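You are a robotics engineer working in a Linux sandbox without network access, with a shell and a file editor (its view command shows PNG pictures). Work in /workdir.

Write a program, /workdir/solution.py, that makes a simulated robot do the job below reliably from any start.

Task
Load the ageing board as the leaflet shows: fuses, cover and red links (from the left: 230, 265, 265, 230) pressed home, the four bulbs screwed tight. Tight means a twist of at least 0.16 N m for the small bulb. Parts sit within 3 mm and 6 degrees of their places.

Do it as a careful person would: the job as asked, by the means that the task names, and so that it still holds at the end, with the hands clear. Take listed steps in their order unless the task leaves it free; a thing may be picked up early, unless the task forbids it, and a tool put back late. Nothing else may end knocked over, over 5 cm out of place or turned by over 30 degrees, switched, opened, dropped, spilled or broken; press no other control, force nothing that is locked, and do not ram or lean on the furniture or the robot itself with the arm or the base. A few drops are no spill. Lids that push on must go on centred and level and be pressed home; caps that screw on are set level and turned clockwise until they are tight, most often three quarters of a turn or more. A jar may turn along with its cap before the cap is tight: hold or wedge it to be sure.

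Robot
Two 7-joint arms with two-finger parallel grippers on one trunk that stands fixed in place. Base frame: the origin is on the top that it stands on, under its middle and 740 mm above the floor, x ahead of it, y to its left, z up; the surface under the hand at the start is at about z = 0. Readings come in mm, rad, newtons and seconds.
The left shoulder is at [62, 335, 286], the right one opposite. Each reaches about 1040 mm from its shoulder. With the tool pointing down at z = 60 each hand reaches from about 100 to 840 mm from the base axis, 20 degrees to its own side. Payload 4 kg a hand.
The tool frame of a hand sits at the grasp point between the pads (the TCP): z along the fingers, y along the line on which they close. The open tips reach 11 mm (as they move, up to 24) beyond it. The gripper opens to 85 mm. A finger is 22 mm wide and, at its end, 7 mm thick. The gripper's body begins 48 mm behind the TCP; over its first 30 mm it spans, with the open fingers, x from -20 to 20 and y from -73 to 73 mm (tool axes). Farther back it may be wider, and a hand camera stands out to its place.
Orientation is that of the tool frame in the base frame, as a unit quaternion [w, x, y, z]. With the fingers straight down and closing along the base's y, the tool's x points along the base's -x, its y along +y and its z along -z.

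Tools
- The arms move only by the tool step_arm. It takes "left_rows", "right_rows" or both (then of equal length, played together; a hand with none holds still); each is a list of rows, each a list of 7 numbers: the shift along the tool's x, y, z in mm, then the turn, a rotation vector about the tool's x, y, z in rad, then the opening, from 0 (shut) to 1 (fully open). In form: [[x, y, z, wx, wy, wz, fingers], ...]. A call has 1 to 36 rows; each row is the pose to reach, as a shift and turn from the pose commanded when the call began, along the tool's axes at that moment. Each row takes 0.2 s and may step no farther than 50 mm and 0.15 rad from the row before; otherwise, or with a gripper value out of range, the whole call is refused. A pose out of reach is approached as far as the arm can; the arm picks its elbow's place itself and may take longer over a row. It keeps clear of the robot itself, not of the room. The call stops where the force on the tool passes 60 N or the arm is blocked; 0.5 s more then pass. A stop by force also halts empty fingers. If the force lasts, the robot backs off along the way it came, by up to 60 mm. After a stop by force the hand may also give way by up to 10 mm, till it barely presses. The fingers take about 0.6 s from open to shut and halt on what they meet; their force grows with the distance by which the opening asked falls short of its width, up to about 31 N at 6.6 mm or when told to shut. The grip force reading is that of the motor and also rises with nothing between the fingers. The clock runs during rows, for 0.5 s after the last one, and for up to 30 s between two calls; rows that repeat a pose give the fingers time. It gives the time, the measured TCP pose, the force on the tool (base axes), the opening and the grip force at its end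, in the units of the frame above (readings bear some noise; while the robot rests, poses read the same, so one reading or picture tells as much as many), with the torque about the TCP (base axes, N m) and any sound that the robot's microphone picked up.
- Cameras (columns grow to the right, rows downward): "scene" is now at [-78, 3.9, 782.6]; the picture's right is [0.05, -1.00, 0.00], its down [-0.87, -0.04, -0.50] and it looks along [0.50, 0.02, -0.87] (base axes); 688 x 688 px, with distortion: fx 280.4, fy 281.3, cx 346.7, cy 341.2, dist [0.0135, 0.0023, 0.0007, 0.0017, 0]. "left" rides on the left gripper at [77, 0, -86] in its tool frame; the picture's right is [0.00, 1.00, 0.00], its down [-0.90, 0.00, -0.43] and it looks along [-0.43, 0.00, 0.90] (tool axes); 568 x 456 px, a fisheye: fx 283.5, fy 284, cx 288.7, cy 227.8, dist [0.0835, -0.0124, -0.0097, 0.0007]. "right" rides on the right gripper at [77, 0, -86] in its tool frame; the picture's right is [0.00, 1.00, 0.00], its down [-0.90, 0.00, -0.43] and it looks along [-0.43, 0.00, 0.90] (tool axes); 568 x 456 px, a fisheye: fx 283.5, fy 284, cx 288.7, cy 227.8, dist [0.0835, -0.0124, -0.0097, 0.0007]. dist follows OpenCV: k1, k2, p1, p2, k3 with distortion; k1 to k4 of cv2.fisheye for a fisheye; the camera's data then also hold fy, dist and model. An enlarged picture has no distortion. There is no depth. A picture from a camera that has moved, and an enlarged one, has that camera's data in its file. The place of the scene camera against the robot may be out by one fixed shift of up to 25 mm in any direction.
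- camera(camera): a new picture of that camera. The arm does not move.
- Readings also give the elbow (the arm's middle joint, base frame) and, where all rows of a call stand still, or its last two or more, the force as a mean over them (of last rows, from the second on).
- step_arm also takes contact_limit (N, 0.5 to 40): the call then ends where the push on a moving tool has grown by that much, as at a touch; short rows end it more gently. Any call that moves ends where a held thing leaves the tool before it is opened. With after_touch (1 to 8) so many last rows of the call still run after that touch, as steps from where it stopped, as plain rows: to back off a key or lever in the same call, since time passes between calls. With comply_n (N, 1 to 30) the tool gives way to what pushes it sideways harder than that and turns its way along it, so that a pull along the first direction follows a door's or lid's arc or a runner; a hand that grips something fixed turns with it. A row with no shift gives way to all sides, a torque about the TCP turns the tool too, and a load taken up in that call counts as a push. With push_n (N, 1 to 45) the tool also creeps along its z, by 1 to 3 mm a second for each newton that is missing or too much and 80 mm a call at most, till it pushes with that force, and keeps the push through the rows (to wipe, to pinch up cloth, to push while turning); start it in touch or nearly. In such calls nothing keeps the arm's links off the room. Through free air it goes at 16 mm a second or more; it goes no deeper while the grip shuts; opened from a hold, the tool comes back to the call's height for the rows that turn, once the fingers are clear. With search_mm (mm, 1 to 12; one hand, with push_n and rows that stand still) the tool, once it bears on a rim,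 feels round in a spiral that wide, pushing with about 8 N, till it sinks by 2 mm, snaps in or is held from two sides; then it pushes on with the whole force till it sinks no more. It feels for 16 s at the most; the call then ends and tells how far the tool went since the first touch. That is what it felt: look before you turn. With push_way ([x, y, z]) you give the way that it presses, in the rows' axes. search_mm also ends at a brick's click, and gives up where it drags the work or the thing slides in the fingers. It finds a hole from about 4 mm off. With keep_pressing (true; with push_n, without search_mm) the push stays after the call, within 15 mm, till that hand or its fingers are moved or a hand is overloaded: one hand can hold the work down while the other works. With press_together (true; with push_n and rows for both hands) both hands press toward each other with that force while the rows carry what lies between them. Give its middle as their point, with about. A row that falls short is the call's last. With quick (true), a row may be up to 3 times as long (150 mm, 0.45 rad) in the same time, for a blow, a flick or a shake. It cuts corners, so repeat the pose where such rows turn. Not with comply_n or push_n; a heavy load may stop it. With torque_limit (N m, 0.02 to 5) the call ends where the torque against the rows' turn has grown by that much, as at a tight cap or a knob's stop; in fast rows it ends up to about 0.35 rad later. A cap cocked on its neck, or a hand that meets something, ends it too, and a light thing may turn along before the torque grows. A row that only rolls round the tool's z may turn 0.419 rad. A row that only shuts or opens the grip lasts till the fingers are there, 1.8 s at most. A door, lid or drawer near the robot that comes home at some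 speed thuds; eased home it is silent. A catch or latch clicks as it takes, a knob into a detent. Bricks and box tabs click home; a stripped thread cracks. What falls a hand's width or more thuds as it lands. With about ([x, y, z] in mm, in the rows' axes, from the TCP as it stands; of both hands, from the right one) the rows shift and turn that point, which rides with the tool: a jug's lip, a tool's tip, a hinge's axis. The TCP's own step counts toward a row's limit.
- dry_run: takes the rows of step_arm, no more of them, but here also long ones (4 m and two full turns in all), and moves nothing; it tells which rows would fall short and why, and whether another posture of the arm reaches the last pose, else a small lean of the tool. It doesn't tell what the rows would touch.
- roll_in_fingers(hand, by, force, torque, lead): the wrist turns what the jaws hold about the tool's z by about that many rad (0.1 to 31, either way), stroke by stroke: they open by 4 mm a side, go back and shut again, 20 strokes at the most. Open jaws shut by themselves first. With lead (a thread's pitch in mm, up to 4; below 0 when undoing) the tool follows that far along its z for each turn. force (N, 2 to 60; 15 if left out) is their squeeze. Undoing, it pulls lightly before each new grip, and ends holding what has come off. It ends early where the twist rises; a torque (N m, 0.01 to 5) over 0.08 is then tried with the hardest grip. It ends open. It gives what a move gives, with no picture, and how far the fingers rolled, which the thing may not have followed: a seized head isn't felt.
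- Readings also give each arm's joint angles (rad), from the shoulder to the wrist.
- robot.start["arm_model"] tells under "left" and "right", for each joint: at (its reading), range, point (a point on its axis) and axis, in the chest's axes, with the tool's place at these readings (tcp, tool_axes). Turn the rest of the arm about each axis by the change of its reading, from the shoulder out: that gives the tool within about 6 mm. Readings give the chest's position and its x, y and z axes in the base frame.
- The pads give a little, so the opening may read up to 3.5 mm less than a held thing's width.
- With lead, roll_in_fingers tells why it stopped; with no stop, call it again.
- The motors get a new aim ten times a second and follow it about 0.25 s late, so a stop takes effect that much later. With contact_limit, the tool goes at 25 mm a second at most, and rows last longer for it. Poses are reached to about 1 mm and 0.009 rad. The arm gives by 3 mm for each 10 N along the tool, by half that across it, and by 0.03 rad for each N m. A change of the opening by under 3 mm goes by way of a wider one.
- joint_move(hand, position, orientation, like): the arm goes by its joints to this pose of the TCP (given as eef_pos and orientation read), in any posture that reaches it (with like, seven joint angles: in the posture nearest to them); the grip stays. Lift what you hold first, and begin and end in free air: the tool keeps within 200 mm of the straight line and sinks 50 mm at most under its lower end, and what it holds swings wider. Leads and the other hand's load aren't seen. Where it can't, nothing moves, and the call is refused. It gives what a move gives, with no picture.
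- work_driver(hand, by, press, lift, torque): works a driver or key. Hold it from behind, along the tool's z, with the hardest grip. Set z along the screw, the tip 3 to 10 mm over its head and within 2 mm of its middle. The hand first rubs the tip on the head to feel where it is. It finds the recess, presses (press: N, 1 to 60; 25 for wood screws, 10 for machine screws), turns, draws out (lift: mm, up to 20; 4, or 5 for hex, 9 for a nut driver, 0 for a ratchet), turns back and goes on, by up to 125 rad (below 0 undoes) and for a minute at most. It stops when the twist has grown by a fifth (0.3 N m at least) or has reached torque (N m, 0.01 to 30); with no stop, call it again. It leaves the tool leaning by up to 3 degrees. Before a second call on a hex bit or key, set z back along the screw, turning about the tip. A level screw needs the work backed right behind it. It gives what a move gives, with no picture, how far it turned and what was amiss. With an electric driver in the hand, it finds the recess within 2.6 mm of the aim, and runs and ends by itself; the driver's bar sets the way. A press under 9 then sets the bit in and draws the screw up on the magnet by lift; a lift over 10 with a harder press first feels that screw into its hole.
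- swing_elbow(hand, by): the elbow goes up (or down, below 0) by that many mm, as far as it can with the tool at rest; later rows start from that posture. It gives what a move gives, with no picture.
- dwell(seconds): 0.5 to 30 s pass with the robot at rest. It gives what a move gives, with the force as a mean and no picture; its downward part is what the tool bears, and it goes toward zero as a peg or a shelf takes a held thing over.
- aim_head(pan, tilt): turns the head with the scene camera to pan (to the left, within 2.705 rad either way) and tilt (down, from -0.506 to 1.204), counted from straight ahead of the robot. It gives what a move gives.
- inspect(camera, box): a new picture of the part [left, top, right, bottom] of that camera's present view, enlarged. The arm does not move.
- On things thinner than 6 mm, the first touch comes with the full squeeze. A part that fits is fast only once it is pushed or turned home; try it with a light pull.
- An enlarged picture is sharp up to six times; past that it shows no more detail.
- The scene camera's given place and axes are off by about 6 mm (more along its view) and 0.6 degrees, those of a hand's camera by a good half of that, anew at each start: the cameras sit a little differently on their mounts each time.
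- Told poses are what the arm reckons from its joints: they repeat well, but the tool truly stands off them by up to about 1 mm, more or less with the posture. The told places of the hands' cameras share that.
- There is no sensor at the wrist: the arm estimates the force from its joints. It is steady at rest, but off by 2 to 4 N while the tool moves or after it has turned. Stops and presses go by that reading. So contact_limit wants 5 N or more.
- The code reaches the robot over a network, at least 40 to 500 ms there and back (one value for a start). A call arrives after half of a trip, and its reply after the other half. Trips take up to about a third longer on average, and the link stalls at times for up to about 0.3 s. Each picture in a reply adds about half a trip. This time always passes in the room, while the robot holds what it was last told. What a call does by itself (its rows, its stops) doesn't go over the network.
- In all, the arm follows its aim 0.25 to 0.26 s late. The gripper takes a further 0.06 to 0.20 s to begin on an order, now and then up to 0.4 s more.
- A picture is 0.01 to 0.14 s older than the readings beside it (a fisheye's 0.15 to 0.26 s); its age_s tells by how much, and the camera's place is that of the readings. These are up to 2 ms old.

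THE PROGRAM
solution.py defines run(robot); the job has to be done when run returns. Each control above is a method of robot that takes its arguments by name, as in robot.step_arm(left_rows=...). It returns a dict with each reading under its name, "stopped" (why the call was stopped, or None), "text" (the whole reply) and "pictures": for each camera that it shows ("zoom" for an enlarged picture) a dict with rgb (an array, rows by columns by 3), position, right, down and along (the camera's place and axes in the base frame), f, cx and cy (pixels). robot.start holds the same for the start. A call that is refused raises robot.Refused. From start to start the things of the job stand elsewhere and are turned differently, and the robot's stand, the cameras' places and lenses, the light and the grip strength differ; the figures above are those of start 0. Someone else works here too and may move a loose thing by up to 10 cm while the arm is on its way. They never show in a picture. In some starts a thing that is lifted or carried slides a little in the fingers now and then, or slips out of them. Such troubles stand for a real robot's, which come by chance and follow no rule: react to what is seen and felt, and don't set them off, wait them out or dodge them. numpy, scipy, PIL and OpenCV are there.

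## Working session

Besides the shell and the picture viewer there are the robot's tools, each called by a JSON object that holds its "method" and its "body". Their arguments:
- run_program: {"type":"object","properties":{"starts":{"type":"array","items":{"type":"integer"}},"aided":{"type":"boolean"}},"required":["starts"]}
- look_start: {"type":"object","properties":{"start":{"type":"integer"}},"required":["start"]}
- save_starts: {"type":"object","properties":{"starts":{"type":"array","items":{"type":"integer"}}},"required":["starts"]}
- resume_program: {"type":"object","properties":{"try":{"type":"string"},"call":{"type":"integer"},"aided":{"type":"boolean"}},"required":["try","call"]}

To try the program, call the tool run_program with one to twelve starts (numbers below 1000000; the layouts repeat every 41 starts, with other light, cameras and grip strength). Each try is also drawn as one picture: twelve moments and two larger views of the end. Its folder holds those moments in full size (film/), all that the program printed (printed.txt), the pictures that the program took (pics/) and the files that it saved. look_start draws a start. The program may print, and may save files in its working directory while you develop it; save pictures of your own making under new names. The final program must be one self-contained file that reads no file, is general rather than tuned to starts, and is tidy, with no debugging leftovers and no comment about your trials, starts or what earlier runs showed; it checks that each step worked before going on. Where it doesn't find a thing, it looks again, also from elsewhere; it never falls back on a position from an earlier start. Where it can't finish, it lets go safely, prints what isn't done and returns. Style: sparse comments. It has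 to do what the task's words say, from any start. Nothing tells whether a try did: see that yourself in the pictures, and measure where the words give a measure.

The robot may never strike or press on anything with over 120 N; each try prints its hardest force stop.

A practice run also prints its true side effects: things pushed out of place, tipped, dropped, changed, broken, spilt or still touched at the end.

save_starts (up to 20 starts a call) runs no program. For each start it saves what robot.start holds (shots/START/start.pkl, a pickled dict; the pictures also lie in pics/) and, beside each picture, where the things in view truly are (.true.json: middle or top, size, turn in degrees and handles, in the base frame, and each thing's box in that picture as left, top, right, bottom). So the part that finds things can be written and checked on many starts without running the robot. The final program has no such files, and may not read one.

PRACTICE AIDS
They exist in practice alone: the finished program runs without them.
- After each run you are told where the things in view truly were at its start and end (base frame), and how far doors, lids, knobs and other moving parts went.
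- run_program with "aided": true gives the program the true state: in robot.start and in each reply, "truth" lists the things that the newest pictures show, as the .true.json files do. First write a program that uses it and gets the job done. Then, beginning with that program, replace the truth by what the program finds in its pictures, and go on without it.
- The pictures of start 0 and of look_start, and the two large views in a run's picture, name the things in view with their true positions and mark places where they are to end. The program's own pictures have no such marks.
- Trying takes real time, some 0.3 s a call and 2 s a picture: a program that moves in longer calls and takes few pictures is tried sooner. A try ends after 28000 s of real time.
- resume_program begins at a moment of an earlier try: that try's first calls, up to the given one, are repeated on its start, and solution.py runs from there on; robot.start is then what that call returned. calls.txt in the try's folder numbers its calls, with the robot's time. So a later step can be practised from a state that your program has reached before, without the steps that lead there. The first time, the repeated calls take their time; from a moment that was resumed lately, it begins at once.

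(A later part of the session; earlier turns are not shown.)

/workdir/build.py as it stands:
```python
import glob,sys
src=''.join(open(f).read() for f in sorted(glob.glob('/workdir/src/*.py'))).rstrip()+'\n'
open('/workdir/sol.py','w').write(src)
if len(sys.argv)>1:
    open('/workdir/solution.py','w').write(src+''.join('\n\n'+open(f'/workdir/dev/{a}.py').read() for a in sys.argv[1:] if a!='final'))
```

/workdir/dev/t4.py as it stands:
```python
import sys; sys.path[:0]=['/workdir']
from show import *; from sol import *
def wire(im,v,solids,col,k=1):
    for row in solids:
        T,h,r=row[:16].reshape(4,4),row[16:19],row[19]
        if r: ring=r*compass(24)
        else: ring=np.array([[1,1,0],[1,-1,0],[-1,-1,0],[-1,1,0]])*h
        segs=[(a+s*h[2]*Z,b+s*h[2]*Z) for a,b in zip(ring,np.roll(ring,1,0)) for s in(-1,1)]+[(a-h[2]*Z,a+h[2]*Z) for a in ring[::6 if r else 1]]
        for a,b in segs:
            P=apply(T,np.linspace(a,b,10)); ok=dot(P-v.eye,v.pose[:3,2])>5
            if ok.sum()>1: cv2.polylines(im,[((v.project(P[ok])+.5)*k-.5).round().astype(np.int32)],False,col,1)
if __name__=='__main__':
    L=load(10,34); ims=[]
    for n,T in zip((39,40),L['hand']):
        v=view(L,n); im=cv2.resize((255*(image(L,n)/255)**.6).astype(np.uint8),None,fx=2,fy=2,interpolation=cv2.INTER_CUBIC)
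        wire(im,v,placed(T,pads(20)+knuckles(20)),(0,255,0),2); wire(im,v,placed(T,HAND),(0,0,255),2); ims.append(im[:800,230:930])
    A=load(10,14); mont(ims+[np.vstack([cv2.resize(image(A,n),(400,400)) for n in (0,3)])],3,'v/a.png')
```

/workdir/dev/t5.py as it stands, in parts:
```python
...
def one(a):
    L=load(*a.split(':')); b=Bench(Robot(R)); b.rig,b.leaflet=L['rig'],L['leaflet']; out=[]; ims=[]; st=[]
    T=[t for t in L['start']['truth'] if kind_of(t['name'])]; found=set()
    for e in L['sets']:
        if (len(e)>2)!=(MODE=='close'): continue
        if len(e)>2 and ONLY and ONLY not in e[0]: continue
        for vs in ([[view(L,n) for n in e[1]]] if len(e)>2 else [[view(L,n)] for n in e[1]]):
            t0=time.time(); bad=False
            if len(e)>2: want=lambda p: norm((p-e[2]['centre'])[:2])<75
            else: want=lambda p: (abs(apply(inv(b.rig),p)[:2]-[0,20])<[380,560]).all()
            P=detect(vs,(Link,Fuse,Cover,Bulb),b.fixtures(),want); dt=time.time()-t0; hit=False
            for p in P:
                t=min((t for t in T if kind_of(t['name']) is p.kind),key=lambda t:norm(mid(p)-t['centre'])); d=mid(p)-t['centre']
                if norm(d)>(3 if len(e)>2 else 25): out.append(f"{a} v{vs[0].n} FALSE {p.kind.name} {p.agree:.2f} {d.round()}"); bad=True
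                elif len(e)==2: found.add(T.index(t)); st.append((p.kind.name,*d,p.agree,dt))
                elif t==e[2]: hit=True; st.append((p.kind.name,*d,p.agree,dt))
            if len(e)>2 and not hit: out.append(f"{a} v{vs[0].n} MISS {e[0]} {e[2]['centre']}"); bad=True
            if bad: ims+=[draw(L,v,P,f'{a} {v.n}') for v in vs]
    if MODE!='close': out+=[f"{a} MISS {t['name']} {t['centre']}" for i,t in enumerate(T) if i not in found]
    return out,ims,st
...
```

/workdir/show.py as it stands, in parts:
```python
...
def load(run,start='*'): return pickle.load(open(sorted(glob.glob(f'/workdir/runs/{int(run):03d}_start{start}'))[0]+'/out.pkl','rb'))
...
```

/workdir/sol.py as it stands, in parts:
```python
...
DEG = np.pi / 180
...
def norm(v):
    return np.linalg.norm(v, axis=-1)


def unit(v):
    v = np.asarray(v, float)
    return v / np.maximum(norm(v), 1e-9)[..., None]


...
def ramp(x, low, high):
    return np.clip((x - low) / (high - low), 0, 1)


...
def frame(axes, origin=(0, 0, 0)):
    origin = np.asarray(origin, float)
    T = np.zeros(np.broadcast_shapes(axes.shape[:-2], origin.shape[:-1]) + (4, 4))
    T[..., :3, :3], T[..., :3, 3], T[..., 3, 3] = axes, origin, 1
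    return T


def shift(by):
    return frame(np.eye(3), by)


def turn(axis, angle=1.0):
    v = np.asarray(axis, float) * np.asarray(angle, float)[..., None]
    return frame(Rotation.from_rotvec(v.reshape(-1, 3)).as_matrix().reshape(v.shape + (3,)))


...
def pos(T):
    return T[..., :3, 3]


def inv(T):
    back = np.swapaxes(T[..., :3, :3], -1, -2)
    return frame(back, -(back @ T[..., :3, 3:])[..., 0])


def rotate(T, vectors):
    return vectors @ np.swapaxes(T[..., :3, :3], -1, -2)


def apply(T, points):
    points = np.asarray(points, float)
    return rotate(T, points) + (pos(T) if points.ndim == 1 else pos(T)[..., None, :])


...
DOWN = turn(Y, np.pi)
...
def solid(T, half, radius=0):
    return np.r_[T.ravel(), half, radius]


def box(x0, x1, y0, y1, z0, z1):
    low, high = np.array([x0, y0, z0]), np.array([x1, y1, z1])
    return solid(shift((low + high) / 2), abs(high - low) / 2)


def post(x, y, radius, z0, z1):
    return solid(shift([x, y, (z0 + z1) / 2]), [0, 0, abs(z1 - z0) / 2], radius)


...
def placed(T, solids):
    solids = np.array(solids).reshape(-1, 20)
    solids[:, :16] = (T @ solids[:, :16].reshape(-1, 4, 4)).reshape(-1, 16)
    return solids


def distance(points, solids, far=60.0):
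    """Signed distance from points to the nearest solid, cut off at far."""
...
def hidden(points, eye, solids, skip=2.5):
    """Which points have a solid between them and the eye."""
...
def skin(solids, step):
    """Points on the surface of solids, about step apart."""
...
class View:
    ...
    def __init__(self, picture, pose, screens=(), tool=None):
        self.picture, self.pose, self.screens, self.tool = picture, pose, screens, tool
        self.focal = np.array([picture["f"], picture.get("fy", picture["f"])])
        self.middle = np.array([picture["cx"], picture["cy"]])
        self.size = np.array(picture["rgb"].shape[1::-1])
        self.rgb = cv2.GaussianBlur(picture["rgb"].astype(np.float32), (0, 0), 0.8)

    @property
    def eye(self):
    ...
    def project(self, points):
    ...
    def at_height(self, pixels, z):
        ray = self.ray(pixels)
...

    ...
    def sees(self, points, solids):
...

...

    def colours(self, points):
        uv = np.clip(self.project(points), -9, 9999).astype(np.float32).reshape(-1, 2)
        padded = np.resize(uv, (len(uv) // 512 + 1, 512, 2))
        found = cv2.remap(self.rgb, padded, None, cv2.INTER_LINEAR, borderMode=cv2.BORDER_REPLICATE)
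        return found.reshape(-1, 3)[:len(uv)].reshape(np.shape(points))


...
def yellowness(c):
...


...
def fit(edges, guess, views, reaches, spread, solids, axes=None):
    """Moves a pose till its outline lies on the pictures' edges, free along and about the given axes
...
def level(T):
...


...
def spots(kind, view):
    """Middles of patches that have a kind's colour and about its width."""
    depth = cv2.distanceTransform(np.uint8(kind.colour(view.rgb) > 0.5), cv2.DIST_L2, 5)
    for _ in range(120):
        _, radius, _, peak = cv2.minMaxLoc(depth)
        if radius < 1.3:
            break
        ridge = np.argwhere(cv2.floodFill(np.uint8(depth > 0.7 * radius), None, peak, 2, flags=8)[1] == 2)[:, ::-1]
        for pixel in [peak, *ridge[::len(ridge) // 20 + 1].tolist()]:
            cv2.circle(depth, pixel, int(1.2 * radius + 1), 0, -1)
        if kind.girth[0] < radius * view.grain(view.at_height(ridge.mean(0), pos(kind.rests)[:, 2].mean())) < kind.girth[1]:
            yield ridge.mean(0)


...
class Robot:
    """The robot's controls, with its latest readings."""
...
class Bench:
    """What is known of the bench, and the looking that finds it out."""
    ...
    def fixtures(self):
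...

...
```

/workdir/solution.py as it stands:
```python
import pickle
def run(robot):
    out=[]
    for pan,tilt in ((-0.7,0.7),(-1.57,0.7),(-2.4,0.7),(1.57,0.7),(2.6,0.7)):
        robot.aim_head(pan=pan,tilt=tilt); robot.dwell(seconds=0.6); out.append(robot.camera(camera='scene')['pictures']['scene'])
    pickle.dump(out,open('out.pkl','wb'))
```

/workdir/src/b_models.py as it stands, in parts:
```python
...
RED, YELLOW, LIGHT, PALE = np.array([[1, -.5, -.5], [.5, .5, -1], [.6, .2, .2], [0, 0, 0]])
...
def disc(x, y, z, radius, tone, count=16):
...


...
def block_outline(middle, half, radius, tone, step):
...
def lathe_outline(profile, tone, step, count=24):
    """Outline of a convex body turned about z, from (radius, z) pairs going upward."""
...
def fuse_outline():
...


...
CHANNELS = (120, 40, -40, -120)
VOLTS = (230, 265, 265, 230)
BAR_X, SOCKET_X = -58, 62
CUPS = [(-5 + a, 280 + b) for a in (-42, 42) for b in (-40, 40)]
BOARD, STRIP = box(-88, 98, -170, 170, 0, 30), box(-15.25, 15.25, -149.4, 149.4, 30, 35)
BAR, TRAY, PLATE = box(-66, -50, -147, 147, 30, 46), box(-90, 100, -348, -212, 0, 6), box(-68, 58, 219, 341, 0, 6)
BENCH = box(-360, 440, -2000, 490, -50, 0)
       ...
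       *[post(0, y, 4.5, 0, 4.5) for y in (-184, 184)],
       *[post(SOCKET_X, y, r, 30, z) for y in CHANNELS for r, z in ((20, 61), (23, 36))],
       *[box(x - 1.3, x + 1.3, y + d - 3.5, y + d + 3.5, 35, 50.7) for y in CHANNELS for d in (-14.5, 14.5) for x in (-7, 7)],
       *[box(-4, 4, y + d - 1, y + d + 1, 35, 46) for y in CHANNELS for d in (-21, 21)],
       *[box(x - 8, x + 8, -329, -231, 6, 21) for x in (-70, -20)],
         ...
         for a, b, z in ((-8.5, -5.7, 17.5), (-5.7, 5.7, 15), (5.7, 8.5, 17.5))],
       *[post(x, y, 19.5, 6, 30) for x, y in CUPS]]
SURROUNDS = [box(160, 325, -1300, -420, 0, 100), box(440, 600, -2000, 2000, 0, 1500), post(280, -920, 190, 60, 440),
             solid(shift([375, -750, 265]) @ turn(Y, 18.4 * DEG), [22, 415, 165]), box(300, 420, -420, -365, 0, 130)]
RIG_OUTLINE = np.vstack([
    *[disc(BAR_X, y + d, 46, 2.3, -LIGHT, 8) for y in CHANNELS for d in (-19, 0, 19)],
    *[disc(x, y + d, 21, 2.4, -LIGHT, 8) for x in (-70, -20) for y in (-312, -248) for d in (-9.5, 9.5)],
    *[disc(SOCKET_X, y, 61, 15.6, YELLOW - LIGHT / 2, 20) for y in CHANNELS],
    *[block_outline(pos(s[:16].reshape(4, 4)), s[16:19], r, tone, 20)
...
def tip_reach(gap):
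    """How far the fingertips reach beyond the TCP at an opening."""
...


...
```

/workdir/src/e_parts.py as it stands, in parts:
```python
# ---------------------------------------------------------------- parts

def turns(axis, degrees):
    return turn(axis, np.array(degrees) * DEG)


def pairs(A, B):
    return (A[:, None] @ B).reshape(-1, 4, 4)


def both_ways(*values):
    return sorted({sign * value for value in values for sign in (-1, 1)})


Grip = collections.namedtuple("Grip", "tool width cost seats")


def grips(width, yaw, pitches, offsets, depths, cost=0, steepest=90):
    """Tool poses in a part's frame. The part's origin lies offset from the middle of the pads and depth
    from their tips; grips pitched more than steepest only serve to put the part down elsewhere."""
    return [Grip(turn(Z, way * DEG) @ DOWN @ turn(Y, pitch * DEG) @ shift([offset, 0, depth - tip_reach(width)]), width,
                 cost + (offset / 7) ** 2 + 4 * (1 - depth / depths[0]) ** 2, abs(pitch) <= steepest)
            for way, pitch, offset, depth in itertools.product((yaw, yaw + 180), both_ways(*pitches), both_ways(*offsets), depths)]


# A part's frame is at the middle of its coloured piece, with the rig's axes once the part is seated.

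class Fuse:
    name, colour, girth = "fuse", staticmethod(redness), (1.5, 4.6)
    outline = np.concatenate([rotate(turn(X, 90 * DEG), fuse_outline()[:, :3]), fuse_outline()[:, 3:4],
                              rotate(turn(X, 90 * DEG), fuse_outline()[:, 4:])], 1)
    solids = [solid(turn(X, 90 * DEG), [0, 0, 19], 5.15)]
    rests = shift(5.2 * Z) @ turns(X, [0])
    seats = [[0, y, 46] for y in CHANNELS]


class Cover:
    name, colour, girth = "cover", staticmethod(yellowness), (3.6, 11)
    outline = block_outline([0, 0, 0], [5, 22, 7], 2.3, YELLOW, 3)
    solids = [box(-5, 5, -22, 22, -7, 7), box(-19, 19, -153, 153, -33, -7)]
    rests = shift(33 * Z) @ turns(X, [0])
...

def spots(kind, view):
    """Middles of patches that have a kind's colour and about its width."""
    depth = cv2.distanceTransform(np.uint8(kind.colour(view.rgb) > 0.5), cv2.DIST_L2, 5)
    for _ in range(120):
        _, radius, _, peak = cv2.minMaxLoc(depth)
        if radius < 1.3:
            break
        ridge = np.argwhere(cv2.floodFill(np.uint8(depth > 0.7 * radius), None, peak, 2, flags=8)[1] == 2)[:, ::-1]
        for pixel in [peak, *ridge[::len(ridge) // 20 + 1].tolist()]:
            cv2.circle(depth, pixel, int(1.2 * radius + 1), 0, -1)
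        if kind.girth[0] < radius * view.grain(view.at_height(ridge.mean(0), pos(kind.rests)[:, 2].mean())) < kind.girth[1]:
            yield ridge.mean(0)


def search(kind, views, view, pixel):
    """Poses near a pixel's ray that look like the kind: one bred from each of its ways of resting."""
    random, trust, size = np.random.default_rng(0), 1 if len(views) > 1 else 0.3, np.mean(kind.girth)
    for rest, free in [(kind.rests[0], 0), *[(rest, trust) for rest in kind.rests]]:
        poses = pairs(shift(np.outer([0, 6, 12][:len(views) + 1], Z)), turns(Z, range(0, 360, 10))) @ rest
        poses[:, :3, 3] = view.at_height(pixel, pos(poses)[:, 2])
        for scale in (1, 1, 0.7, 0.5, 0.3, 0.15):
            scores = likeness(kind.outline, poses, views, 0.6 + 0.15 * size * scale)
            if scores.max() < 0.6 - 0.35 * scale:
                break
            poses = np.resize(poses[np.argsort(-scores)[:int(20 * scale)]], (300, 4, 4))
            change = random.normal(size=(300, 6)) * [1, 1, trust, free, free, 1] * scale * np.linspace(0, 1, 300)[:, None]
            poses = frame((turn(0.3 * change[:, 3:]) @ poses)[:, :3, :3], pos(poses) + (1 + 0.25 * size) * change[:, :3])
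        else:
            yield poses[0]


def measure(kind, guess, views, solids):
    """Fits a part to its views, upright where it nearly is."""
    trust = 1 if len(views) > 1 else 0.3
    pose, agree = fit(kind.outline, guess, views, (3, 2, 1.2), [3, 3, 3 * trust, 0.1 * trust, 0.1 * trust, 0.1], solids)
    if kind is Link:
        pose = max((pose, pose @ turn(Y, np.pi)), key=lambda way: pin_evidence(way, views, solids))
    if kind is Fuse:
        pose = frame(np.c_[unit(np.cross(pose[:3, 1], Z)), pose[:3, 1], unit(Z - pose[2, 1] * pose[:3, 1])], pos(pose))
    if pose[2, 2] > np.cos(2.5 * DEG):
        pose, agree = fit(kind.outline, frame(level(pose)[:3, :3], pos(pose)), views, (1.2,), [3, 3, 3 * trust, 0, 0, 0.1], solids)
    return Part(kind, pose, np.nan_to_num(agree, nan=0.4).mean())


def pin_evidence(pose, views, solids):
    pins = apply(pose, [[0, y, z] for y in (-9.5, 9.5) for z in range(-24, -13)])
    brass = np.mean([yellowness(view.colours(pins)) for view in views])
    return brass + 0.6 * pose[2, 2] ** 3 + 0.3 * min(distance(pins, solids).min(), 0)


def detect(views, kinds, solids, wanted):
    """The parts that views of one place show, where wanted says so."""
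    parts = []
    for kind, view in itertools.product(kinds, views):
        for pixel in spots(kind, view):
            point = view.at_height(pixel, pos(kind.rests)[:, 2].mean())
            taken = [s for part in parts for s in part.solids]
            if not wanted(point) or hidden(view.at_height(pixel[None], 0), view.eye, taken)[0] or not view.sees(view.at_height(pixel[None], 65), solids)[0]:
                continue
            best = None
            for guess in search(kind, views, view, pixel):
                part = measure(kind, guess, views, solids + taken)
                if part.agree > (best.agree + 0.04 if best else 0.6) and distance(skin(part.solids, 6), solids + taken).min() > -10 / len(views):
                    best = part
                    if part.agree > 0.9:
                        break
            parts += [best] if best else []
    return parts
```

```bash
cd /workdir && python3 - <<'E'
import re
def sub(f,a,b,n=1):
    s=open(f).read(); assert a in s,(f,a); open(f,'w').write(s.replace(a,b) if n==0 else s.replace(a,b,n))
f='src/b_models.py'
sub(f,"box(-88, 98, -170, 170, 0, 30), box(-15.25, 15.25, -149.4, 149.4, 30, 35)","box(-88, 98, -170, 170, 0, 31.7), box(-15, 15, -149, 149, 32, 36.6)")
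sub(f,"box(-66, -50, -147, 147, 30, 46)","box(-66, -50, -147, 147, 32, 47)")
sub(f,"((20, 61), (23, 36))","((20, 62), (23, 37))")
sub(f,"35, 50.7)","35, 51.6)"); sub(f,"y + d + 1, 35, 46)","y + d + 1, 35, 47)")
sub(f,"post(x, y, 19.5, 6, 30)","post(x, y, 19.5, 0, 31)")
sub(f,"disc(BAR_X, y + d, 46, 2.3,","disc(BAR_X, y + d, 47, 2.15,"); sub(f,"21, 2.4, -LIGHT","21, 2.3, -LIGHT"); sub(f,"disc(SOCKET_X, y, 61,","disc(SOCKET_X, y, 62.2,")
s=open(f).read(); a=s.index('SURROUNDS ='); b=s.index('RIG_OUTLINE =')
open(f,'w').write(s[:a]+'''SIDE_WALL = box(-1500, 600, -1500, -1345, 0, 1500)
SURROUNDS = [SIDE_WALL, box(440, 600, -2000, 2000, 0, 1500), box(160, 325, -1300, -420, 0, 100), post(300, -878, 135, 60, 400),
             solid(shift([375, -750, 265]) @ turn(Y, 18.4 * DEG), [22, 415, 165]), box(300, 420, -420, -365, 0, 130),
             box(-250, 440, 640, 2000, 0, 150)]
'''+s[b:])
s=open('src/e_parts.py').read(); a=s.index('def spots'); b=s.index('def measure')
open('src/e_parts.py','w').write('''# ---------------------------------------------------------------- parts

def turns(axis, degrees):
    return turn(axis, np.array(degrees) * DEG)


def pairs(A, B):
    return (A[:, None] @ B).reshape(-1, 4, 4)


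def both_ways(*values):
    return sorted({sign * value for value in values for sign in (-1, 1)})


Grip = collections.namedtuple("Grip", "tool width cost tips")


def grips(yaw, width, face, pitches, offsets, depths, cost=0):
    """Tool poses in a part's frame. The part's origin lies offset from the middle of the pads and depth
    from their tips. A grip costs more the less the pads cover of the face, which is given by half sizes."""
    spread = np.mgrid[-1:1:9j, 0:1, -1:1:9j].reshape(3, -1).T * [face[0], 0, face[1]]
    tips = [[x, y, tip_reach(width)] for x in (-11, 0, 11) for y in both_ways(width / 2 + 1, width / 2 + 9)]
    found = []
    for way, pitch, offset, depth in itertools.product((yaw, yaw + 180), both_ways(*pitches), both_ways(*offsets), depths):
        tool = DOWN @ turn(Y, pitch * DEG) @ shift([offset, 0, depth - tip_reach(width)])
        x, _, z = apply(inv(tool), spread).T
        covered = (ramp(11 - abs(x), 0, 2) * ramp(tip_reach(width) - z, 0, 4)).mean()
        found.append((turn(Z, way * DEG) @ tool, covered, (offset / 10) ** 2))
    most = max(covered for _, covered, _ in found)
    return [Grip(tool, width, cost + aside + 3 * (1 - covered / most) ** 2, apply(tool, tips))
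            for tool, covered, aside in found if covered > 0.14 * most]


# A part's frame is at the middle of its coloured piece, with the rig's axes once the part is seated.
# rests: how it may lie on the bench; twins: turns that leave it the same; entry: height over its
# seat at which it meets the board.

class Fuse:
    name, colour, girth, entry = "fuse", staticmethod(redness), (1.5, 4.6), 11
    outline = np.concatenate([rotate(turn(X, 90 * DEG), fuse_outline()[:, :3]), fuse_outline()[:, 3:4],
                              rotate(turn(X, 90 * DEG), fuse_outline()[:, 4:])], 1)
    solids = [solid(turn(X, 90 * DEG), [0, 0, 19], 5.15)]
    rests = shift(5.2 * Z) @ turns(X, [0])
    twins = turns(Y, both_ways(0, 7, 15, 25, 35, 45))
    grips = (grips(0, 38, (3.5, 3.5), [0], (0, 3, 6, 8), (3.9, 3, 2, 1))
             + grips(90, 10.3, (19, 0), (0, 10, 20, 30, 40, 55), (0, 4, 7), (4.2, 3.3, 2.4), 0.5))
    seats = [[0, y, 46] for y in CHANNELS]


class Cover:
    name, colour, girth, entry = "cover", staticmethod(yellowness), (3.6, 11), 21
    outline = block_outline([0, 0, 0], [5, 22, 7], 2.3, YELLOW, 3)
    solids = [box(-5, 5, -22, 22, -7, 7), box(-19, 19, -153, 153, -33, -7)]
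    rests = np.array([shift(33 * Z), shift(19 * Z) @ turn(Y, 90 * DEG)])
    twins = turns(Z, [0])
    grips = (grips(90, 10, (20, 5), (0, 10, 20, 30, 40), (0, 4, 7), (5, 3.5, 2))
             + grips(0, 44, (3, 5), (0, 15, 30, 45, 60, 90), (0, 4, 7), (5, 3.5, 2), 1))
    seats = [[0, 0, 65]]


class Link:
    name, colour, girth, entry = "link", staticmethod(redness), (4.2, 17), 14
    outline = block_outline([0, 0, 0], [6.5, 15, 12], 1.8, RED, 3)
    solids = [box(-6.5, 6.5, -15, 15, -12, 12), post(0, -9.5, 2, -26, -12), post(0, 9.5, 2, -26, -12)]
    rests = np.array([shift(26 * Z), shift(6.5 * Z) @ turn(Y, 90 * DEG), shift(15 * Z) @ turn(X, 90 * DEG)])
    twins = turns(Z, [0])
    grips = (grips(90, 13, (13, 10), (0, 10, 20, 30, 45, 60, 90, 120), (0, 6), (7, 3, 0))
             + grips(0, 30, (5, 10), (0, 15, 30, 45, 60, 75, 90, 120), (0, 4, 7), (7, 4, 2, 0), 0.5))
    seats = [[BAR_X, y + {230: 9.5, 265: -9.5}[volts], 59] for y, volts in zip(CHANNELS, VOLTS)]


class Bulb:
    name, colour, girth, entry = "bulb", staticmethod(plainness), (11, 28), 25
    outline = np.vstack([lathe_outline([(15, -35), (22.5, -14), (22.5, 14), (21.3, 18.5), (18, 22), (12, 23.8), (0, 24)], PALE, 5),
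                         lathe_outline([(13, -52), (13, -37)], PALE, 5)])
    solids = [post(0, 0, 22.5, -15, 20), post(0, 0, 19, -26, 24), post(0, 0, 13.3, -55, -26), post(0, 0, 6, -61, -55)]
    rests = np.array([shift(61 * Z), shift(50 * Z) @ turn(X, 40 * DEG), shift(24 * Z) @ turn(X, 80 * DEG)])
    twins = turns(Z, range(0, 180, 15))
    grips = grips(0, 45, (0, 14), [0], [0], (13, 6)) + grips(0, 45, (0, 14), (15, 30, 45, 60, 90, 120), [0], (13, 7), 1)
    seats = [[SOCKET_X, y, 99.5] for y in CHANNELS]


KINDS = Fuse, Cover, Link, Bulb
COVER_BODY = block_outline([0, 0, -20], [19, 153, 13], 0, PALE, 12)


class Part:
    def __init__(self, kind, pose, agree=1.0, sure=False):
        self.kind, self.pose, self.agree, self.sure = kind, pose, agree, sure

    @property
    def solids(self):
        return placed(self.pose, self.kind.solids)


'''+s[a:b]+'''def measure(kind, guess, views, solids):
    """Fits a part to its views: upright where it nearly is, and resting on what is under it."""
    trust = 1 if len(views) > 1 else 0.3
    pose, agree = fit(kind.outline, guess, views, (3, 2, 1.2), [3, 3, 3 * trust, 0.1 * trust, 0.1 * trust, 0.1], solids)
    if kind in (Link, Cover):
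        pose = max((pose, pose @ turn(Y, np.pi)), key=lambda way: underside(kind, way, views, solids))
    if kind is Fuse:
        pose = pose @ turn(Y, np.arctan2(pose[2, 0], pose[2, 2]))
    if kind is Bulb:
        pose = pose @ turn(Z, np.arctan2(pose[2, 1], pose[2, 0]))
    if pose[2, 2] > np.cos(8 * DEG):
        upright = fit(kind.outline, frame(level(pose)[:3, :3], pos(pose)), views, (2, 1.2), [3, 3, 3 * trust, 0, 0, 0.1], solids)
        if not np.nansum(upright[1] - agree) < -0.06 or pose[2, 2] > np.cos(2.5 * DEG):
            pose, agree = upright
    points = skin(placed(pose, kind.solids), 4)
    under = distance(points[points[:, 2] < points[:, 2].min() + 0.5], solids).min()
    if abs(under) < 4:
        sight = sum(unit(view.eye - pos(pose)) for view in views)
        pose, points = shift(-under * sight / sight[2]) @ pose, points - under * Z
    fault = max(distance(points, solids).min(), -points[:, 2].min(), -distance(skin(placed(pose, kind.solids[0]), 4), solids).min())
    return Part(kind, pose, np.nan_to_num(agree, nan=0.4).mean() - 0.4 * ramp(fault * trust, 2, 8), np.isfinite(agree).sum() > 1)


def underside(kind, pose, views, solids):
    """Evidence that a link's pins or the cover's body are where a pose puts them."""
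    if kind is Link:
        pins = apply(pose, [[0, y, z] for y in (-9.5, 9.5) for z in range(-24, -13)])
        shown = np.mean([yellowness(view.colours(pins)) for view in views])
    else:
        shown = np.nanmean([0, *fit(COVER_BODY, pose, views, (3, 1.5), [1, 1, 1, 0.03, 0.03, 0.03], solids)[1]])
    return shown + 0.6 * pose[2, 2] ** 3 + 0.3 * min(distance(skin(placed(pose, kind.solids[1:]), 6), solids).min() + 2, 0)


def detect(views, solids, wanted):
    """The parts that views of one place show, where wanted says so."""
    parts = []
    for kind, view in itertools.product((Link, Fuse, Cover, Bulb), views):
        for pixel in spots(kind, view):
            point = view.at_height(pixel, pos(kind.rests)[:, 2].mean())
            taken = [s for part in parts for s in part.solids]
            if (not wanted(point) or not view.sees(view.at_height(pixel[None], 65), solids)[0]
                    or hidden(view.at_height(pixel[None], 0), view.eye, [part.solids[0] for part in parts])[0]):
                continue
            best = None
            for guess in search(kind, views, view, pixel, solids):
                part = measure(kind, guess, views, solids + taken)
                if part.agree > (best.agree + 0.04 if best else 0.6):
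                    best = part
                    if part.agree > 0.94:
                        break
            parts += [best] if best else []
    return parts


''')
f='src/e_parts.py'
sub(f,"def search(kind, views, view, pixel):","def search(kind, views, view, pixel, solids):")
sub(f,'''        poses = pairs(shift(np.outer([0, 6, 12][:len(views) + 1], Z)), turns(Z, range(0, 360, 10))) @ rest
''','''        floors = np.array([0, 6, 12, 20, 32, 38, 46])
        floors = floors[distance(view.at_height(pixel, floors + rest[2, 3]) - (rest[2, 3] - 2) * Z, solids) > 0]
        poses = pairs(shift(np.outer([*floors[:len(views) + 1], 0], Z)), turns(Z, range(0, 360, 10))) @ rest
''')
f='dev/t5.py'
sub(f,"detect(vs,(Link,Fuse,Cover,Bulb),b.fixtures(),want)","detect(vs,b.fixtures(),want)")
sub(f,"            t0=time.time(); bad=False\n","            t0=time.time(); bad=False\n            for v in vs: v.pose=shift(Z*(int(a.split(':')[0])<12))@v.pose\n")
E
cat > ed.py <<'E'
def sub(f,a,b,n=1):
    if '/' not in f:
        import glob; f=glob.glob(f'/workdir/src/{f}_*.py')[0]
    s=open(f).read(); assert a in s,(f,a); assert n==0 or s.count(a)==1,('many',f,a); open(f,'w').write(s.replace(a,b))
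def between(f,a,b,new):
    if '/' not in f:
        import glob; f=glob.glob(f'/workdir/src/{f}_*.py')[0]
    s=open(f).read(); i=s.index(a); j=s.index(b,i+1) if b else len(s); open(f,'w').write(s[:i]+new+s[j:])
E
python3 build.py && time python3 dev/t5.py close 9:2 9:20 10:24 10:25 10:31 10:34 11:12 11:6 11:26 11:32 11:38
```

```text
9:20 v17 FALSE link 0.61 [-1. -1.  5.]
9:20 v17 MISS red link plug [259.0, -304.0, 13.0]
11:32 v17 FALSE link 0.72 [8. 6. 6.]
11:32 v17 MISS red link plug [252.0, -229.0, 10.0]
11:32 v27 FALSE link 0.90 [-3. -1. -0.]
11:32 v27 MISS red link plug [140.0, -342.0, 19.0]
bulb 44 mean [-0.08 -0.03 -0.16  0.87  3.79] sd [0.67 0.72 0.62] agree [0.73 0.76 0.77 0.78 0.79]
cover 11 mean [ 0.11 -0.22  0.    0.99  2.77] sd [0.59 0.45 0.  ] agree [0.9  0.95 0.99 1.   1.  ]
fuse 44 mean [-0.12  0.04  0.23  0.86  3.57] sd [0.53 0.57 0.47] agree [0.68 0.74 0.75 0.76 0.76]
link 41 mean [-0.3  -0.22 -0.    0.96  1.96] sd [0.76 0.71 0.26] agree [0.7  0.72 0.74 0.74 0.88]
real	4m1.246s
user	7m21.748s
sys	0m7.469s
```

View /workdir/v/a.png

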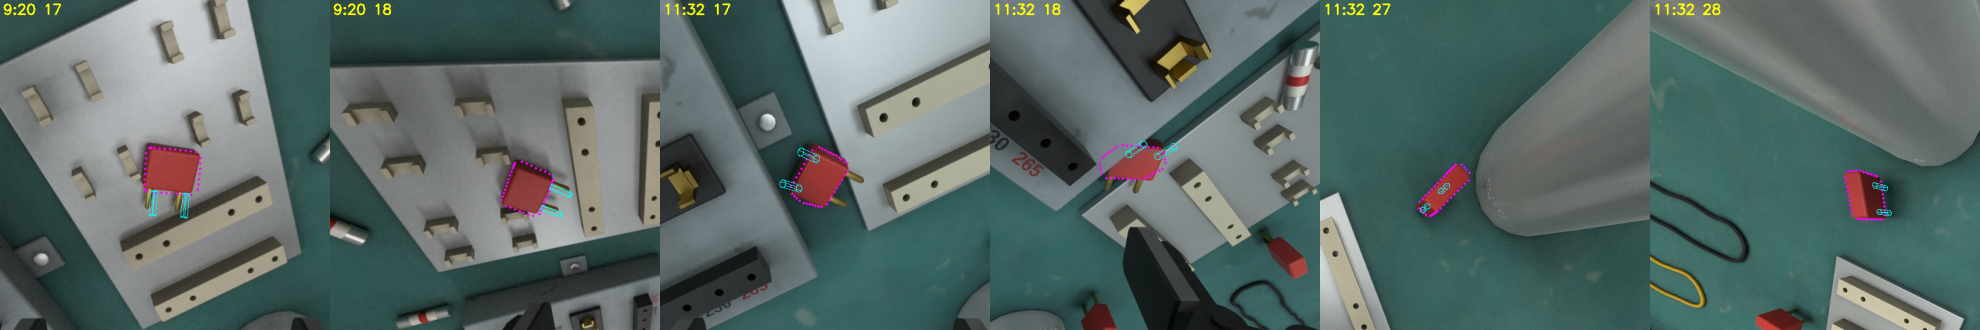

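```bash
cd /workdir && python3 - <<'E'
from ed import *
sub('e',"under = distance(points[points[:, 2] < points[:, 2].min() + 0.5], solids).min()","under = np.median(distance(points[points[:, 2] < points[:, 2].min() + 0.5], solids))")
sub('e',"if pose[2, 2] > np.cos(8 * DEG):","if pose[2, 2] > np.cos(25 * DEG):")
sub('e',"frame(level(pose)[:3, :3], pos(pose)), views, (2, 1.2),","frame(level(pose)[:3, :3], pos(pose)), views, (3, 2, 1.2),")
E
python3 build.py; python3 dev/t5.py close:link 9:20 11:32;  time python3 dev/t5.py wide 9:2 9:20 10:24 10:25 10:31 10:34 11:12 11:6 11:26 11:32 11:38
```

```text
9:20 v17 FALSE link 0.61 [-1. -1.  5.]
9:20 v17 MISS red link plug [259.0, -304.0, 13.0]
11:32 v17 FALSE link 0.72 [8. 6. 6.]
11:32 v17 MISS red link plug [252.0, -229.0, 10.0]
11:32 v27 FALSE link 0.90 [-3. -1.  0.]
11:32 v27 MISS red link plug [140.0, -342.0, 19.0]
link 5 mean [-0.73 -0.17  0.    0.98  0.84] sd [0.37 0.57 0.  ] agree [0.91 1.   1.   1.   1.  ]
9:2 v5 FALSE bulb 0.76 [ -21. -262.   34.]
9:2 v5 FALSE bulb 0.63 [ 268. -394.  -15.]
9:2 v5 FALSE bulb 0.84 [ 183. -247.  -13.]
9:2 v5 FALSE bulb 0.65 [  10. -326.   22.]
9:2 v6 FALSE bulb 0.61 [ -15. -183.   25.]
9:2 v6 FALSE bulb 0.68 [ -28. -239.   35.]
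9:2 v6 FALSE bulb 0.79 [ 193. -237.  -27.]
9:2 v6 FALSE bulb 0.92 [-14.  -8.  25.]
9:2 v6 FALSE bulb 0.67 [  14. -298.   11.]
9:2 v6 FALSE bulb 0.68 [ -12. -120.    6.]
9:2 v6 FALSE bulb 0.67 [  13. -138.   17.]
9:2 v6 FALSE bulb 0.63 [  17. -238.   25.]
9:2 v6 FALSE bulb 0.73 [ 180. -133.   -8.]
9:2 v6 FALSE bulb 0.81 [ 187. -304.  -27.]
9:2 v7 FALSE bulb 0.82 [ 202. -129.  -28.]
9:2 v8 FALSE bulb 0.81 [ 208. -282.   28.]
9:2 v24 FALSE fuse 0.81 [104.  93.  42.]
9:2 v24 FALSE bulb 0.66 [285. -86.  -2.]
9:2 v24 FALSE bulb 0.63 [-45. -41. -20.]
9:2 v24 FALSE bulb 0.62 [ 10. -75.  15.]
9:2 v24 FALSE bulb 0.65 [  -4. -137.   -6.]
9:2 v24 FALSE bulb 0.74 [ 192. -243.  -27.]
9:2 v24 FALSE bulb 0.70 [ 199. -128.  -25.]
9:2 v24 FALSE bulb 0.68 [ 200. -151.   21.]
9:20 v5 FALSE bulb 0.61 [   3. -447.   13.]
9:20 v5 FALSE bulb 0.61 [  16. -265.   -4.]
9:20 v6 FALSE bulb 0.65 [ -22. -114.   26.]
9:20 v6 FALSE bulb 0.82 [ 92. -28. -21.]
9:20 v6 FALSE bulb 0.72 [ -3. -51.  -5.]
9:20 v7 FALSE bulb 0.62 [-12. -57. -21.]
9:20 v7 FALSE bulb 0.65 [  8. -88. -23.]
9:20 v7 FALSE bulb 0.68 [ 89. -29. -15.]
9:20 v7 FALSE bulb 0.63 [-17. -44.  34.]
9:20 v7 FALSE bulb 0.60 [ 82. -44. -14.]
9:20 v8 FALSE bulb 0.62 [ 154. -304.   29.]
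9:20 v8 FALSE bulb 0.61 [ 140. -471.   11.]
9:20 v28 FALSE bulb 0.61 [-65. -47.  25.]
9:20 v28 FALSE bulb 0.64 [-10. -74.  28.]
9:20 v28 FALSE bulb 0.78 [80. -2. 16.]
9:20 v28 FALSE bulb 0.65 [ 74. -28.  -4.]
bulb 78 mean [-0.36  0.7  -0.34  0.91 10.5 ] sd [2.9  2.6  5.44] agree [0.68 0.71 0.75 0.75 0.75]
cover 19 mean [-1.01 -0.01  0.61  1.    9.36] sd [1.76 1.91 1.77] agree [0.93 1.   1.   1.   1.  ]
fuse 96 mean [-0.01  0.04 -1.24  0.86 10.34] sd [1.48 1.26 2.83] agree [0.7  0.72 0.72 0.74 0.74]
link 89 mean [-0.46  0.11  0.33  0.99 10.74] sd [2.42 2.07 3.4 ] agree [0.89 0.94 0.95 0.95 0.95]
real	5m3.241s
user	9m2.316s
sys	0m0.722s
```

View /workdir/v/a.png

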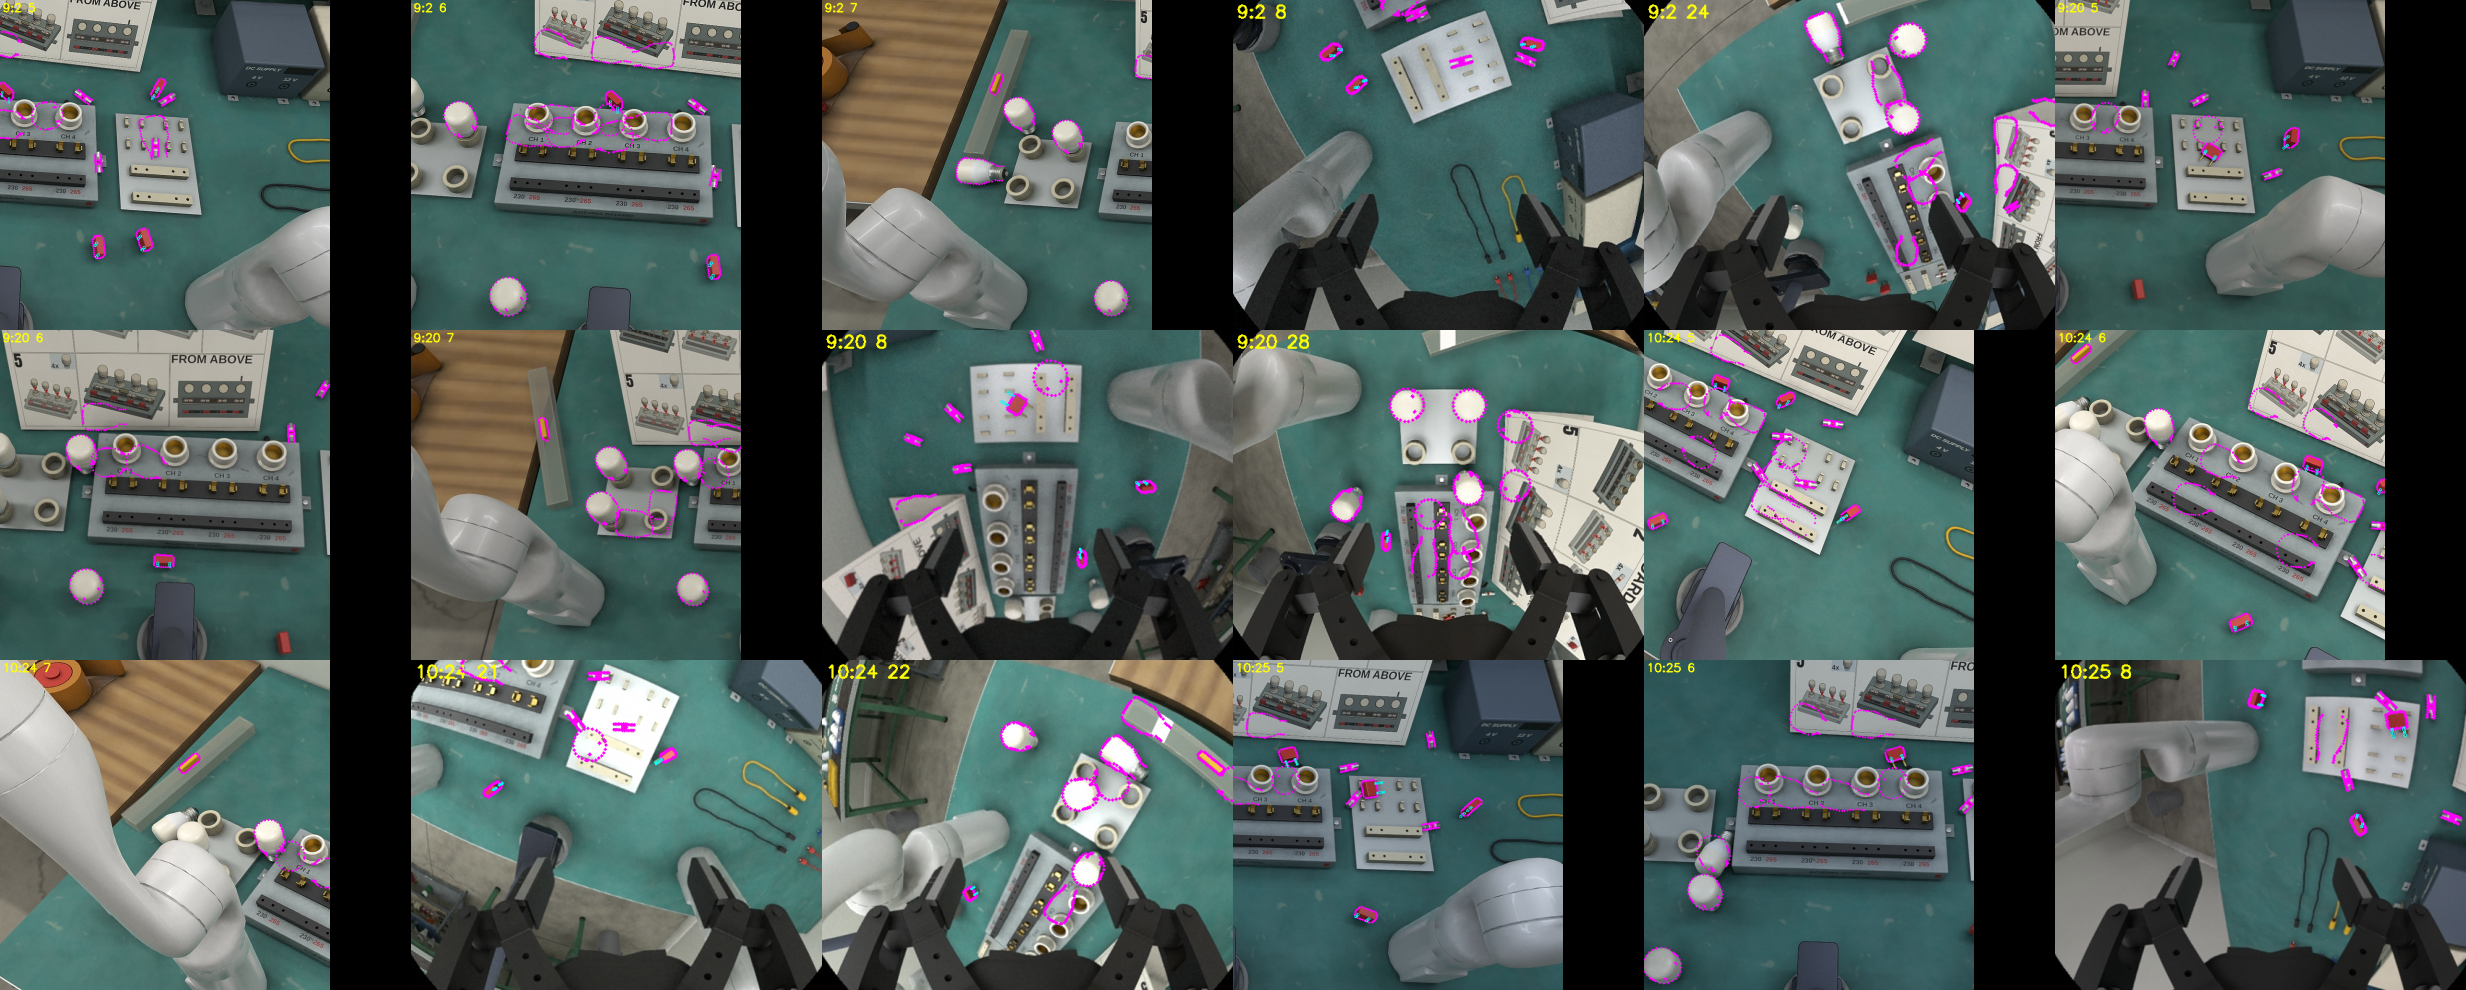

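```bash
cd /workdir && python3 - <<'E'
from ed import *
sub('e',"    rests = shift(5.2 * Z) @ turns(X, [0])\n","    core = skin([box(-2, 2, -0.5, 0.5, 2, 4)], 1)\n    rests = shift(5.2 * Z) @ turns(X, [0])\n")
sub('e',"    rests = np.array([shift(33 * Z),","    core = skin([box(-2, 2, -18, 18, -3, 4)], 4)\n    rests = np.array([shift(33 * Z),")
sub('e',"    rests = np.array([shift(26 * Z),","    core = skin([box(-4, 4, -12, 12, -9, 9)], 4)\n    rests = np.array([shift(26 * Z),")
sub('e',"    rests = np.array([shift(61 * Z),","    core = skin([post(0, 0, 15, -14, 14), post(0, 0, 8, -24, 14)], 4)\n    rests = np.array([shift(61 * Z),")
sub('e',"    return Part(kind, pose, np.nan_to_num(agree, nan=0.4)","    agree = agree * ramp(np.array([filling(kind, pose, view, solids) for view in views]), 0.5, 0.88)\n    return Part(kind, pose, np.nan_to_num(agree, nan=0.4)")
sub('e',"def underside(",'''def filling(kind, pose, view, solids):
    """The share of a part's middle that has its colour; not a number where most of it is hidden."""
    core = apply(pose, kind.core)
    seen = view.sees(core, solids)
    return view.colours(core[seen], view.tinted(kind.colour)).mean() if seen.mean() > 0.4 else np.nan


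def underside(''')
sub('e',"kind.colour(view.rgb) > 0.5","view.tinted(kind.colour) > 0.5")
between('c',"    def colours(self",None,'''    def tinted(self, test):
        if test not in self.tints:
            self.tints[test] = np.float32(test(self.rgb))
        return self.tints[test]

    def colours(self, points, layer=None):
        layer = self.rgb if layer is None else layer
        uv = np.clip(self.project(points), -9, 9999).astype(np.float32).reshape(-1, 2)
        padded = np.resize(uv, (len(uv) // 512 + 1, 512, 2))
        found = cv2.remap(layer, padded, None, cv2.INTER_LINEAR, borderMode=cv2.BORDER_REPLICATE)
        return found.reshape(-1, *layer.shape[2:])[:len(uv)].reshape(np.shape(points)[:-1] + layer.shape[2:])


''')
sub('c',"(0, 0), 0.8)\n","(0, 0), 0.8)\n        self.tints = {}\n")
E
python3 build.py; cat > /tmp/a.py <<'E'
import sys; sys.path[:0]=['/workdir/dev']
from t5 import *
for a,n,c in (('9:20',17,[259,-304,13]),('11:32',17,[252,-229,10]),('11:32',27,[140,-342,19])):
    L=load(*a.split(':')); b=Bench(Robot(R)); b.rig,b.leaflet=L['rig'],L['leaflet']; vs=[view(L,n),view(L,n+1)]
    for v in vs: v.pose=shift(Z)@v.pose
    print(a,n,[unit(v.eye-c) for v in vs])
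    for px in spots(Link,vs[0]):
        if norm(vs[0].at_height(px,15)-c)>30: continue
        for g in search(Link,vs,vs[0],px,b.fixtures()):
            f,ag=fit(Link.outline,g,vs,(3,2,1.2),[3,3,3,.1,.1,.1],b.fixtures())
            f2,ag2=fit(Link.outline,f,vs,(4,3,2,1.2),[3,3,3,.2,.2,.2],b.fixtures())
            p=measure(Link,g,vs,b.fixtures()); print(pos(g),g[2,:3],'|',pos(f),f[2,:3],ag,ag2,'|',pos(p.pose),round(p.agree,2))
E
python3 /tmp/a.py; time python3 dev/t5.py wide 9:2 9:20 10:24 10:25 10:31 10:34 11:12 11:6 11:26 11:32 11:38
```

```text
9:20 17 [array([0.38, 0.07, 0.92]), array([-0.04, -0.54,  0.84])]
[ 266.64 -308.15   20.08] [ 0.31 -0.19  0.93] | [ 265.67 -307.86   18.17] [ 0.29 -0.29  0.91] [0.72 0.42] [0.72 0.45] | [ 265.83 -308.12   19.18] 0.51
[ 264.34 -307.99   13.95] [-0.95  0.24  0.19] | [ 263.67 -307.76   13.67] [-0.96  0.14  0.23] [0.49 0.7 ] [0.57 0.72] | [ 264.1  -308.39   16.22] 0.59
[ 263.84 -308.29   13.97] [-0.22  0.97  0.15] | [ 264.6  -308.44   17.35] [-0.29  0.95  0.11] [0.49 0.55] [0.42 0.58] | [ 264.64 -308.49   17.57] 0.46
11:32 17 [array([0.37, 0.08, 0.92]), array([0.05, 0.71, 0.7 ])]
[ 255.87 -226.67   12.13] [-0.79  0.    0.61] | [ 254.69 -226.92   10.01] [-0.82 -0.    0.57] [0.89 0.54] [0.89 0.58] | [ 255.22 -225.9    12.14] 0.72
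[ 263.13 -222.95   31.61] [0.02 0.98 0.21] | [ 261.07 -224.05   26.46] [0.02 0.99 0.14] [0.82 0.12] [0.78 0.09] | [ 261.07 -224.05   26.46] 0.43
11:32 27 [array([0.32, 0.1 , 0.94]), array([-0.15,  0.57,  0.81])]
[ 137.09 -342.99   24.74] [0. 0. 1.] | [ 136.99 -342.92   25.55] [-0. -0.  1.] [0.8 1. ] [0.8 1. ] | [ 137.02 -342.75   26.  ] 0.9
[ 137.   -343.23   24.41] [ 0.02 -0.01  1.  ] | [ 137.   -342.91   25.55] [-0. -0.  1.] [0.8 1. ] [0.8 1. ] | [ 137.04 -342.75   26.  ] 0.9
[ 138.32 -346.55   21.68] [-0.75  0.02 -0.66] | [ 138.64 -347.69   19.04] [-0.82 -0.01 -0.57] [0.35 0.9 ] [0.3  0.88] | [ 138.34 -348.86   16.24] 0.46
[ 136.74 -342.9    23.19] [-0.02  0.98  0.22] | [ 136.64 -342.94   22.37] [0.   0.96 0.26] [0.97 0.4 ] [0.97 0.45] | [ 136.64 -342.94   22.37] 0.53
9:2 v5 FALSE bulb 0.74 [ 183. -247.  -13.]
9:2 v6 FALSE bulb 0.79 [ 193. -237.  -27.]
9:2 v6 FALSE bulb 0.64 [ 180. -133.   -8.]
9:2 v24 FALSE fuse 0.71 [104.  93.  42.]
9:2 v24 FALSE bulb 0.66 [285. -86.  -2.]
9:2 v24 FALSE bulb 0.63 [-45. -41. -20.]
9:2 v24 FALSE bulb 0.60 [  -5. -139.   -6.]
9:2 v24 FALSE bulb 0.74 [ 192. -243.  -27.]
9:20 v5 FALSE bulb 0.60 [   3. -447.   13.]
9:20 v6 FALSE bulb 0.64 [ -22. -114.   26.]
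9:20 v6 FALSE bulb 0.76 [ 92. -28. -21.]
9:20 v7 FALSE bulb 0.69 [  3.   7. -27.]
9:20 v7 FALSE bulb 0.63 [  8. -88. -23.]
9:20 v7 FALSE bulb 0.68 [ 89. -29. -15.]
9:20 v8 FALSE bulb 0.62 [ 154. -304.   29.]
9:20 v8 FALSE bulb 0.61 [ 140. -471.   11.]
9:20 v28 FALSE bulb 0.79 [ 90. -26. -17.]
10:24 v5 FALSE bulb 0.63 [ -99. -462.  -10.]
10:24 v5 FALSE bulb 0.61 [ -50. -440.  -15.]
10:24 v5 FALSE bulb 0.81 [ 152. -243.  -16.]
10:24 v5 FALSE bulb 0.65 [ -98. -444.   -8.]
10:24 v6 FALSE bulb 0.61 [ -14. -106.   10.]
10:24 v6 FALSE bulb 0.64 [ 145. -241.   -1.]
10:24 v6 FALSE bulb 0.64 [  -1. -275.   31.]
10:24 v7 FALSE bulb 0.67 [ -23. -116.   31.]
10:24 v21 FALSE bulb 0.73 [ -77. -435.   -0.]
10:24 v21 FALSE bulb 0.69 [  18. -212.   18.]
10:24 v22 FALSE bulb 0.61 [16. 39. -7.]
10:24 v22 FALSE bulb 0.69 [ 5. 71. -2.]
10:24 MISS small bulb [74.0, 548.0, 43.0]
10:25 v5 FALSE bulb 0.81 [  88. -203.   32.]
10:25 v5 FALSE bulb 0.80 [ 257. -255.    1.]
10:25 v6 FALSE bulb 0.77 [-21.  -3.  22.]
10:25 v6 FALSE bulb 0.81 [ 253. -257.    2.]
10:25 v8 FALSE bulb 0.64 [  22. -484.   15.]
10:25 v30 FALSE bulb 0.88 [297. -96.  27.]
10:31 v6 FALSE bulb 0.62 [  21. -109.   28.]
10:31 v6 FALSE bulb 0.79 [ 225. -156.  -19.]
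10:31 v6 FALSE bulb 0.69 [-20. -11.  29.]
10:31 v7 FALSE bulb 0.69 [-13.  -9.  25.]
bulb 56 mean [ 0.22  0.01 -1.38  0.85 14.05] sd [3.76 4.96 5.12] agree [0.61 0.62 0.66 0.66 0.67]
cover 19 mean [-1.01 -0.01  0.61  1.   12.02] sd [1.76 1.91 1.77] agree [0.93 1.   1.   1.   1.  ]
fuse 95 mean [-0.02  0.07 -1.23  0.86 13.22] sd [1.48 1.25 2.84] agree [0.7  0.72 0.72 0.74 0.74]
link 88 mean [-0.44  0.12  0.33  0.99 13.6 ] sd [2.42 2.08 3.42] agree [0.89 0.94 0.95 0.95 0.95]
real	6m20.582s
user	10m45.689s
sys	0m0.834s
```

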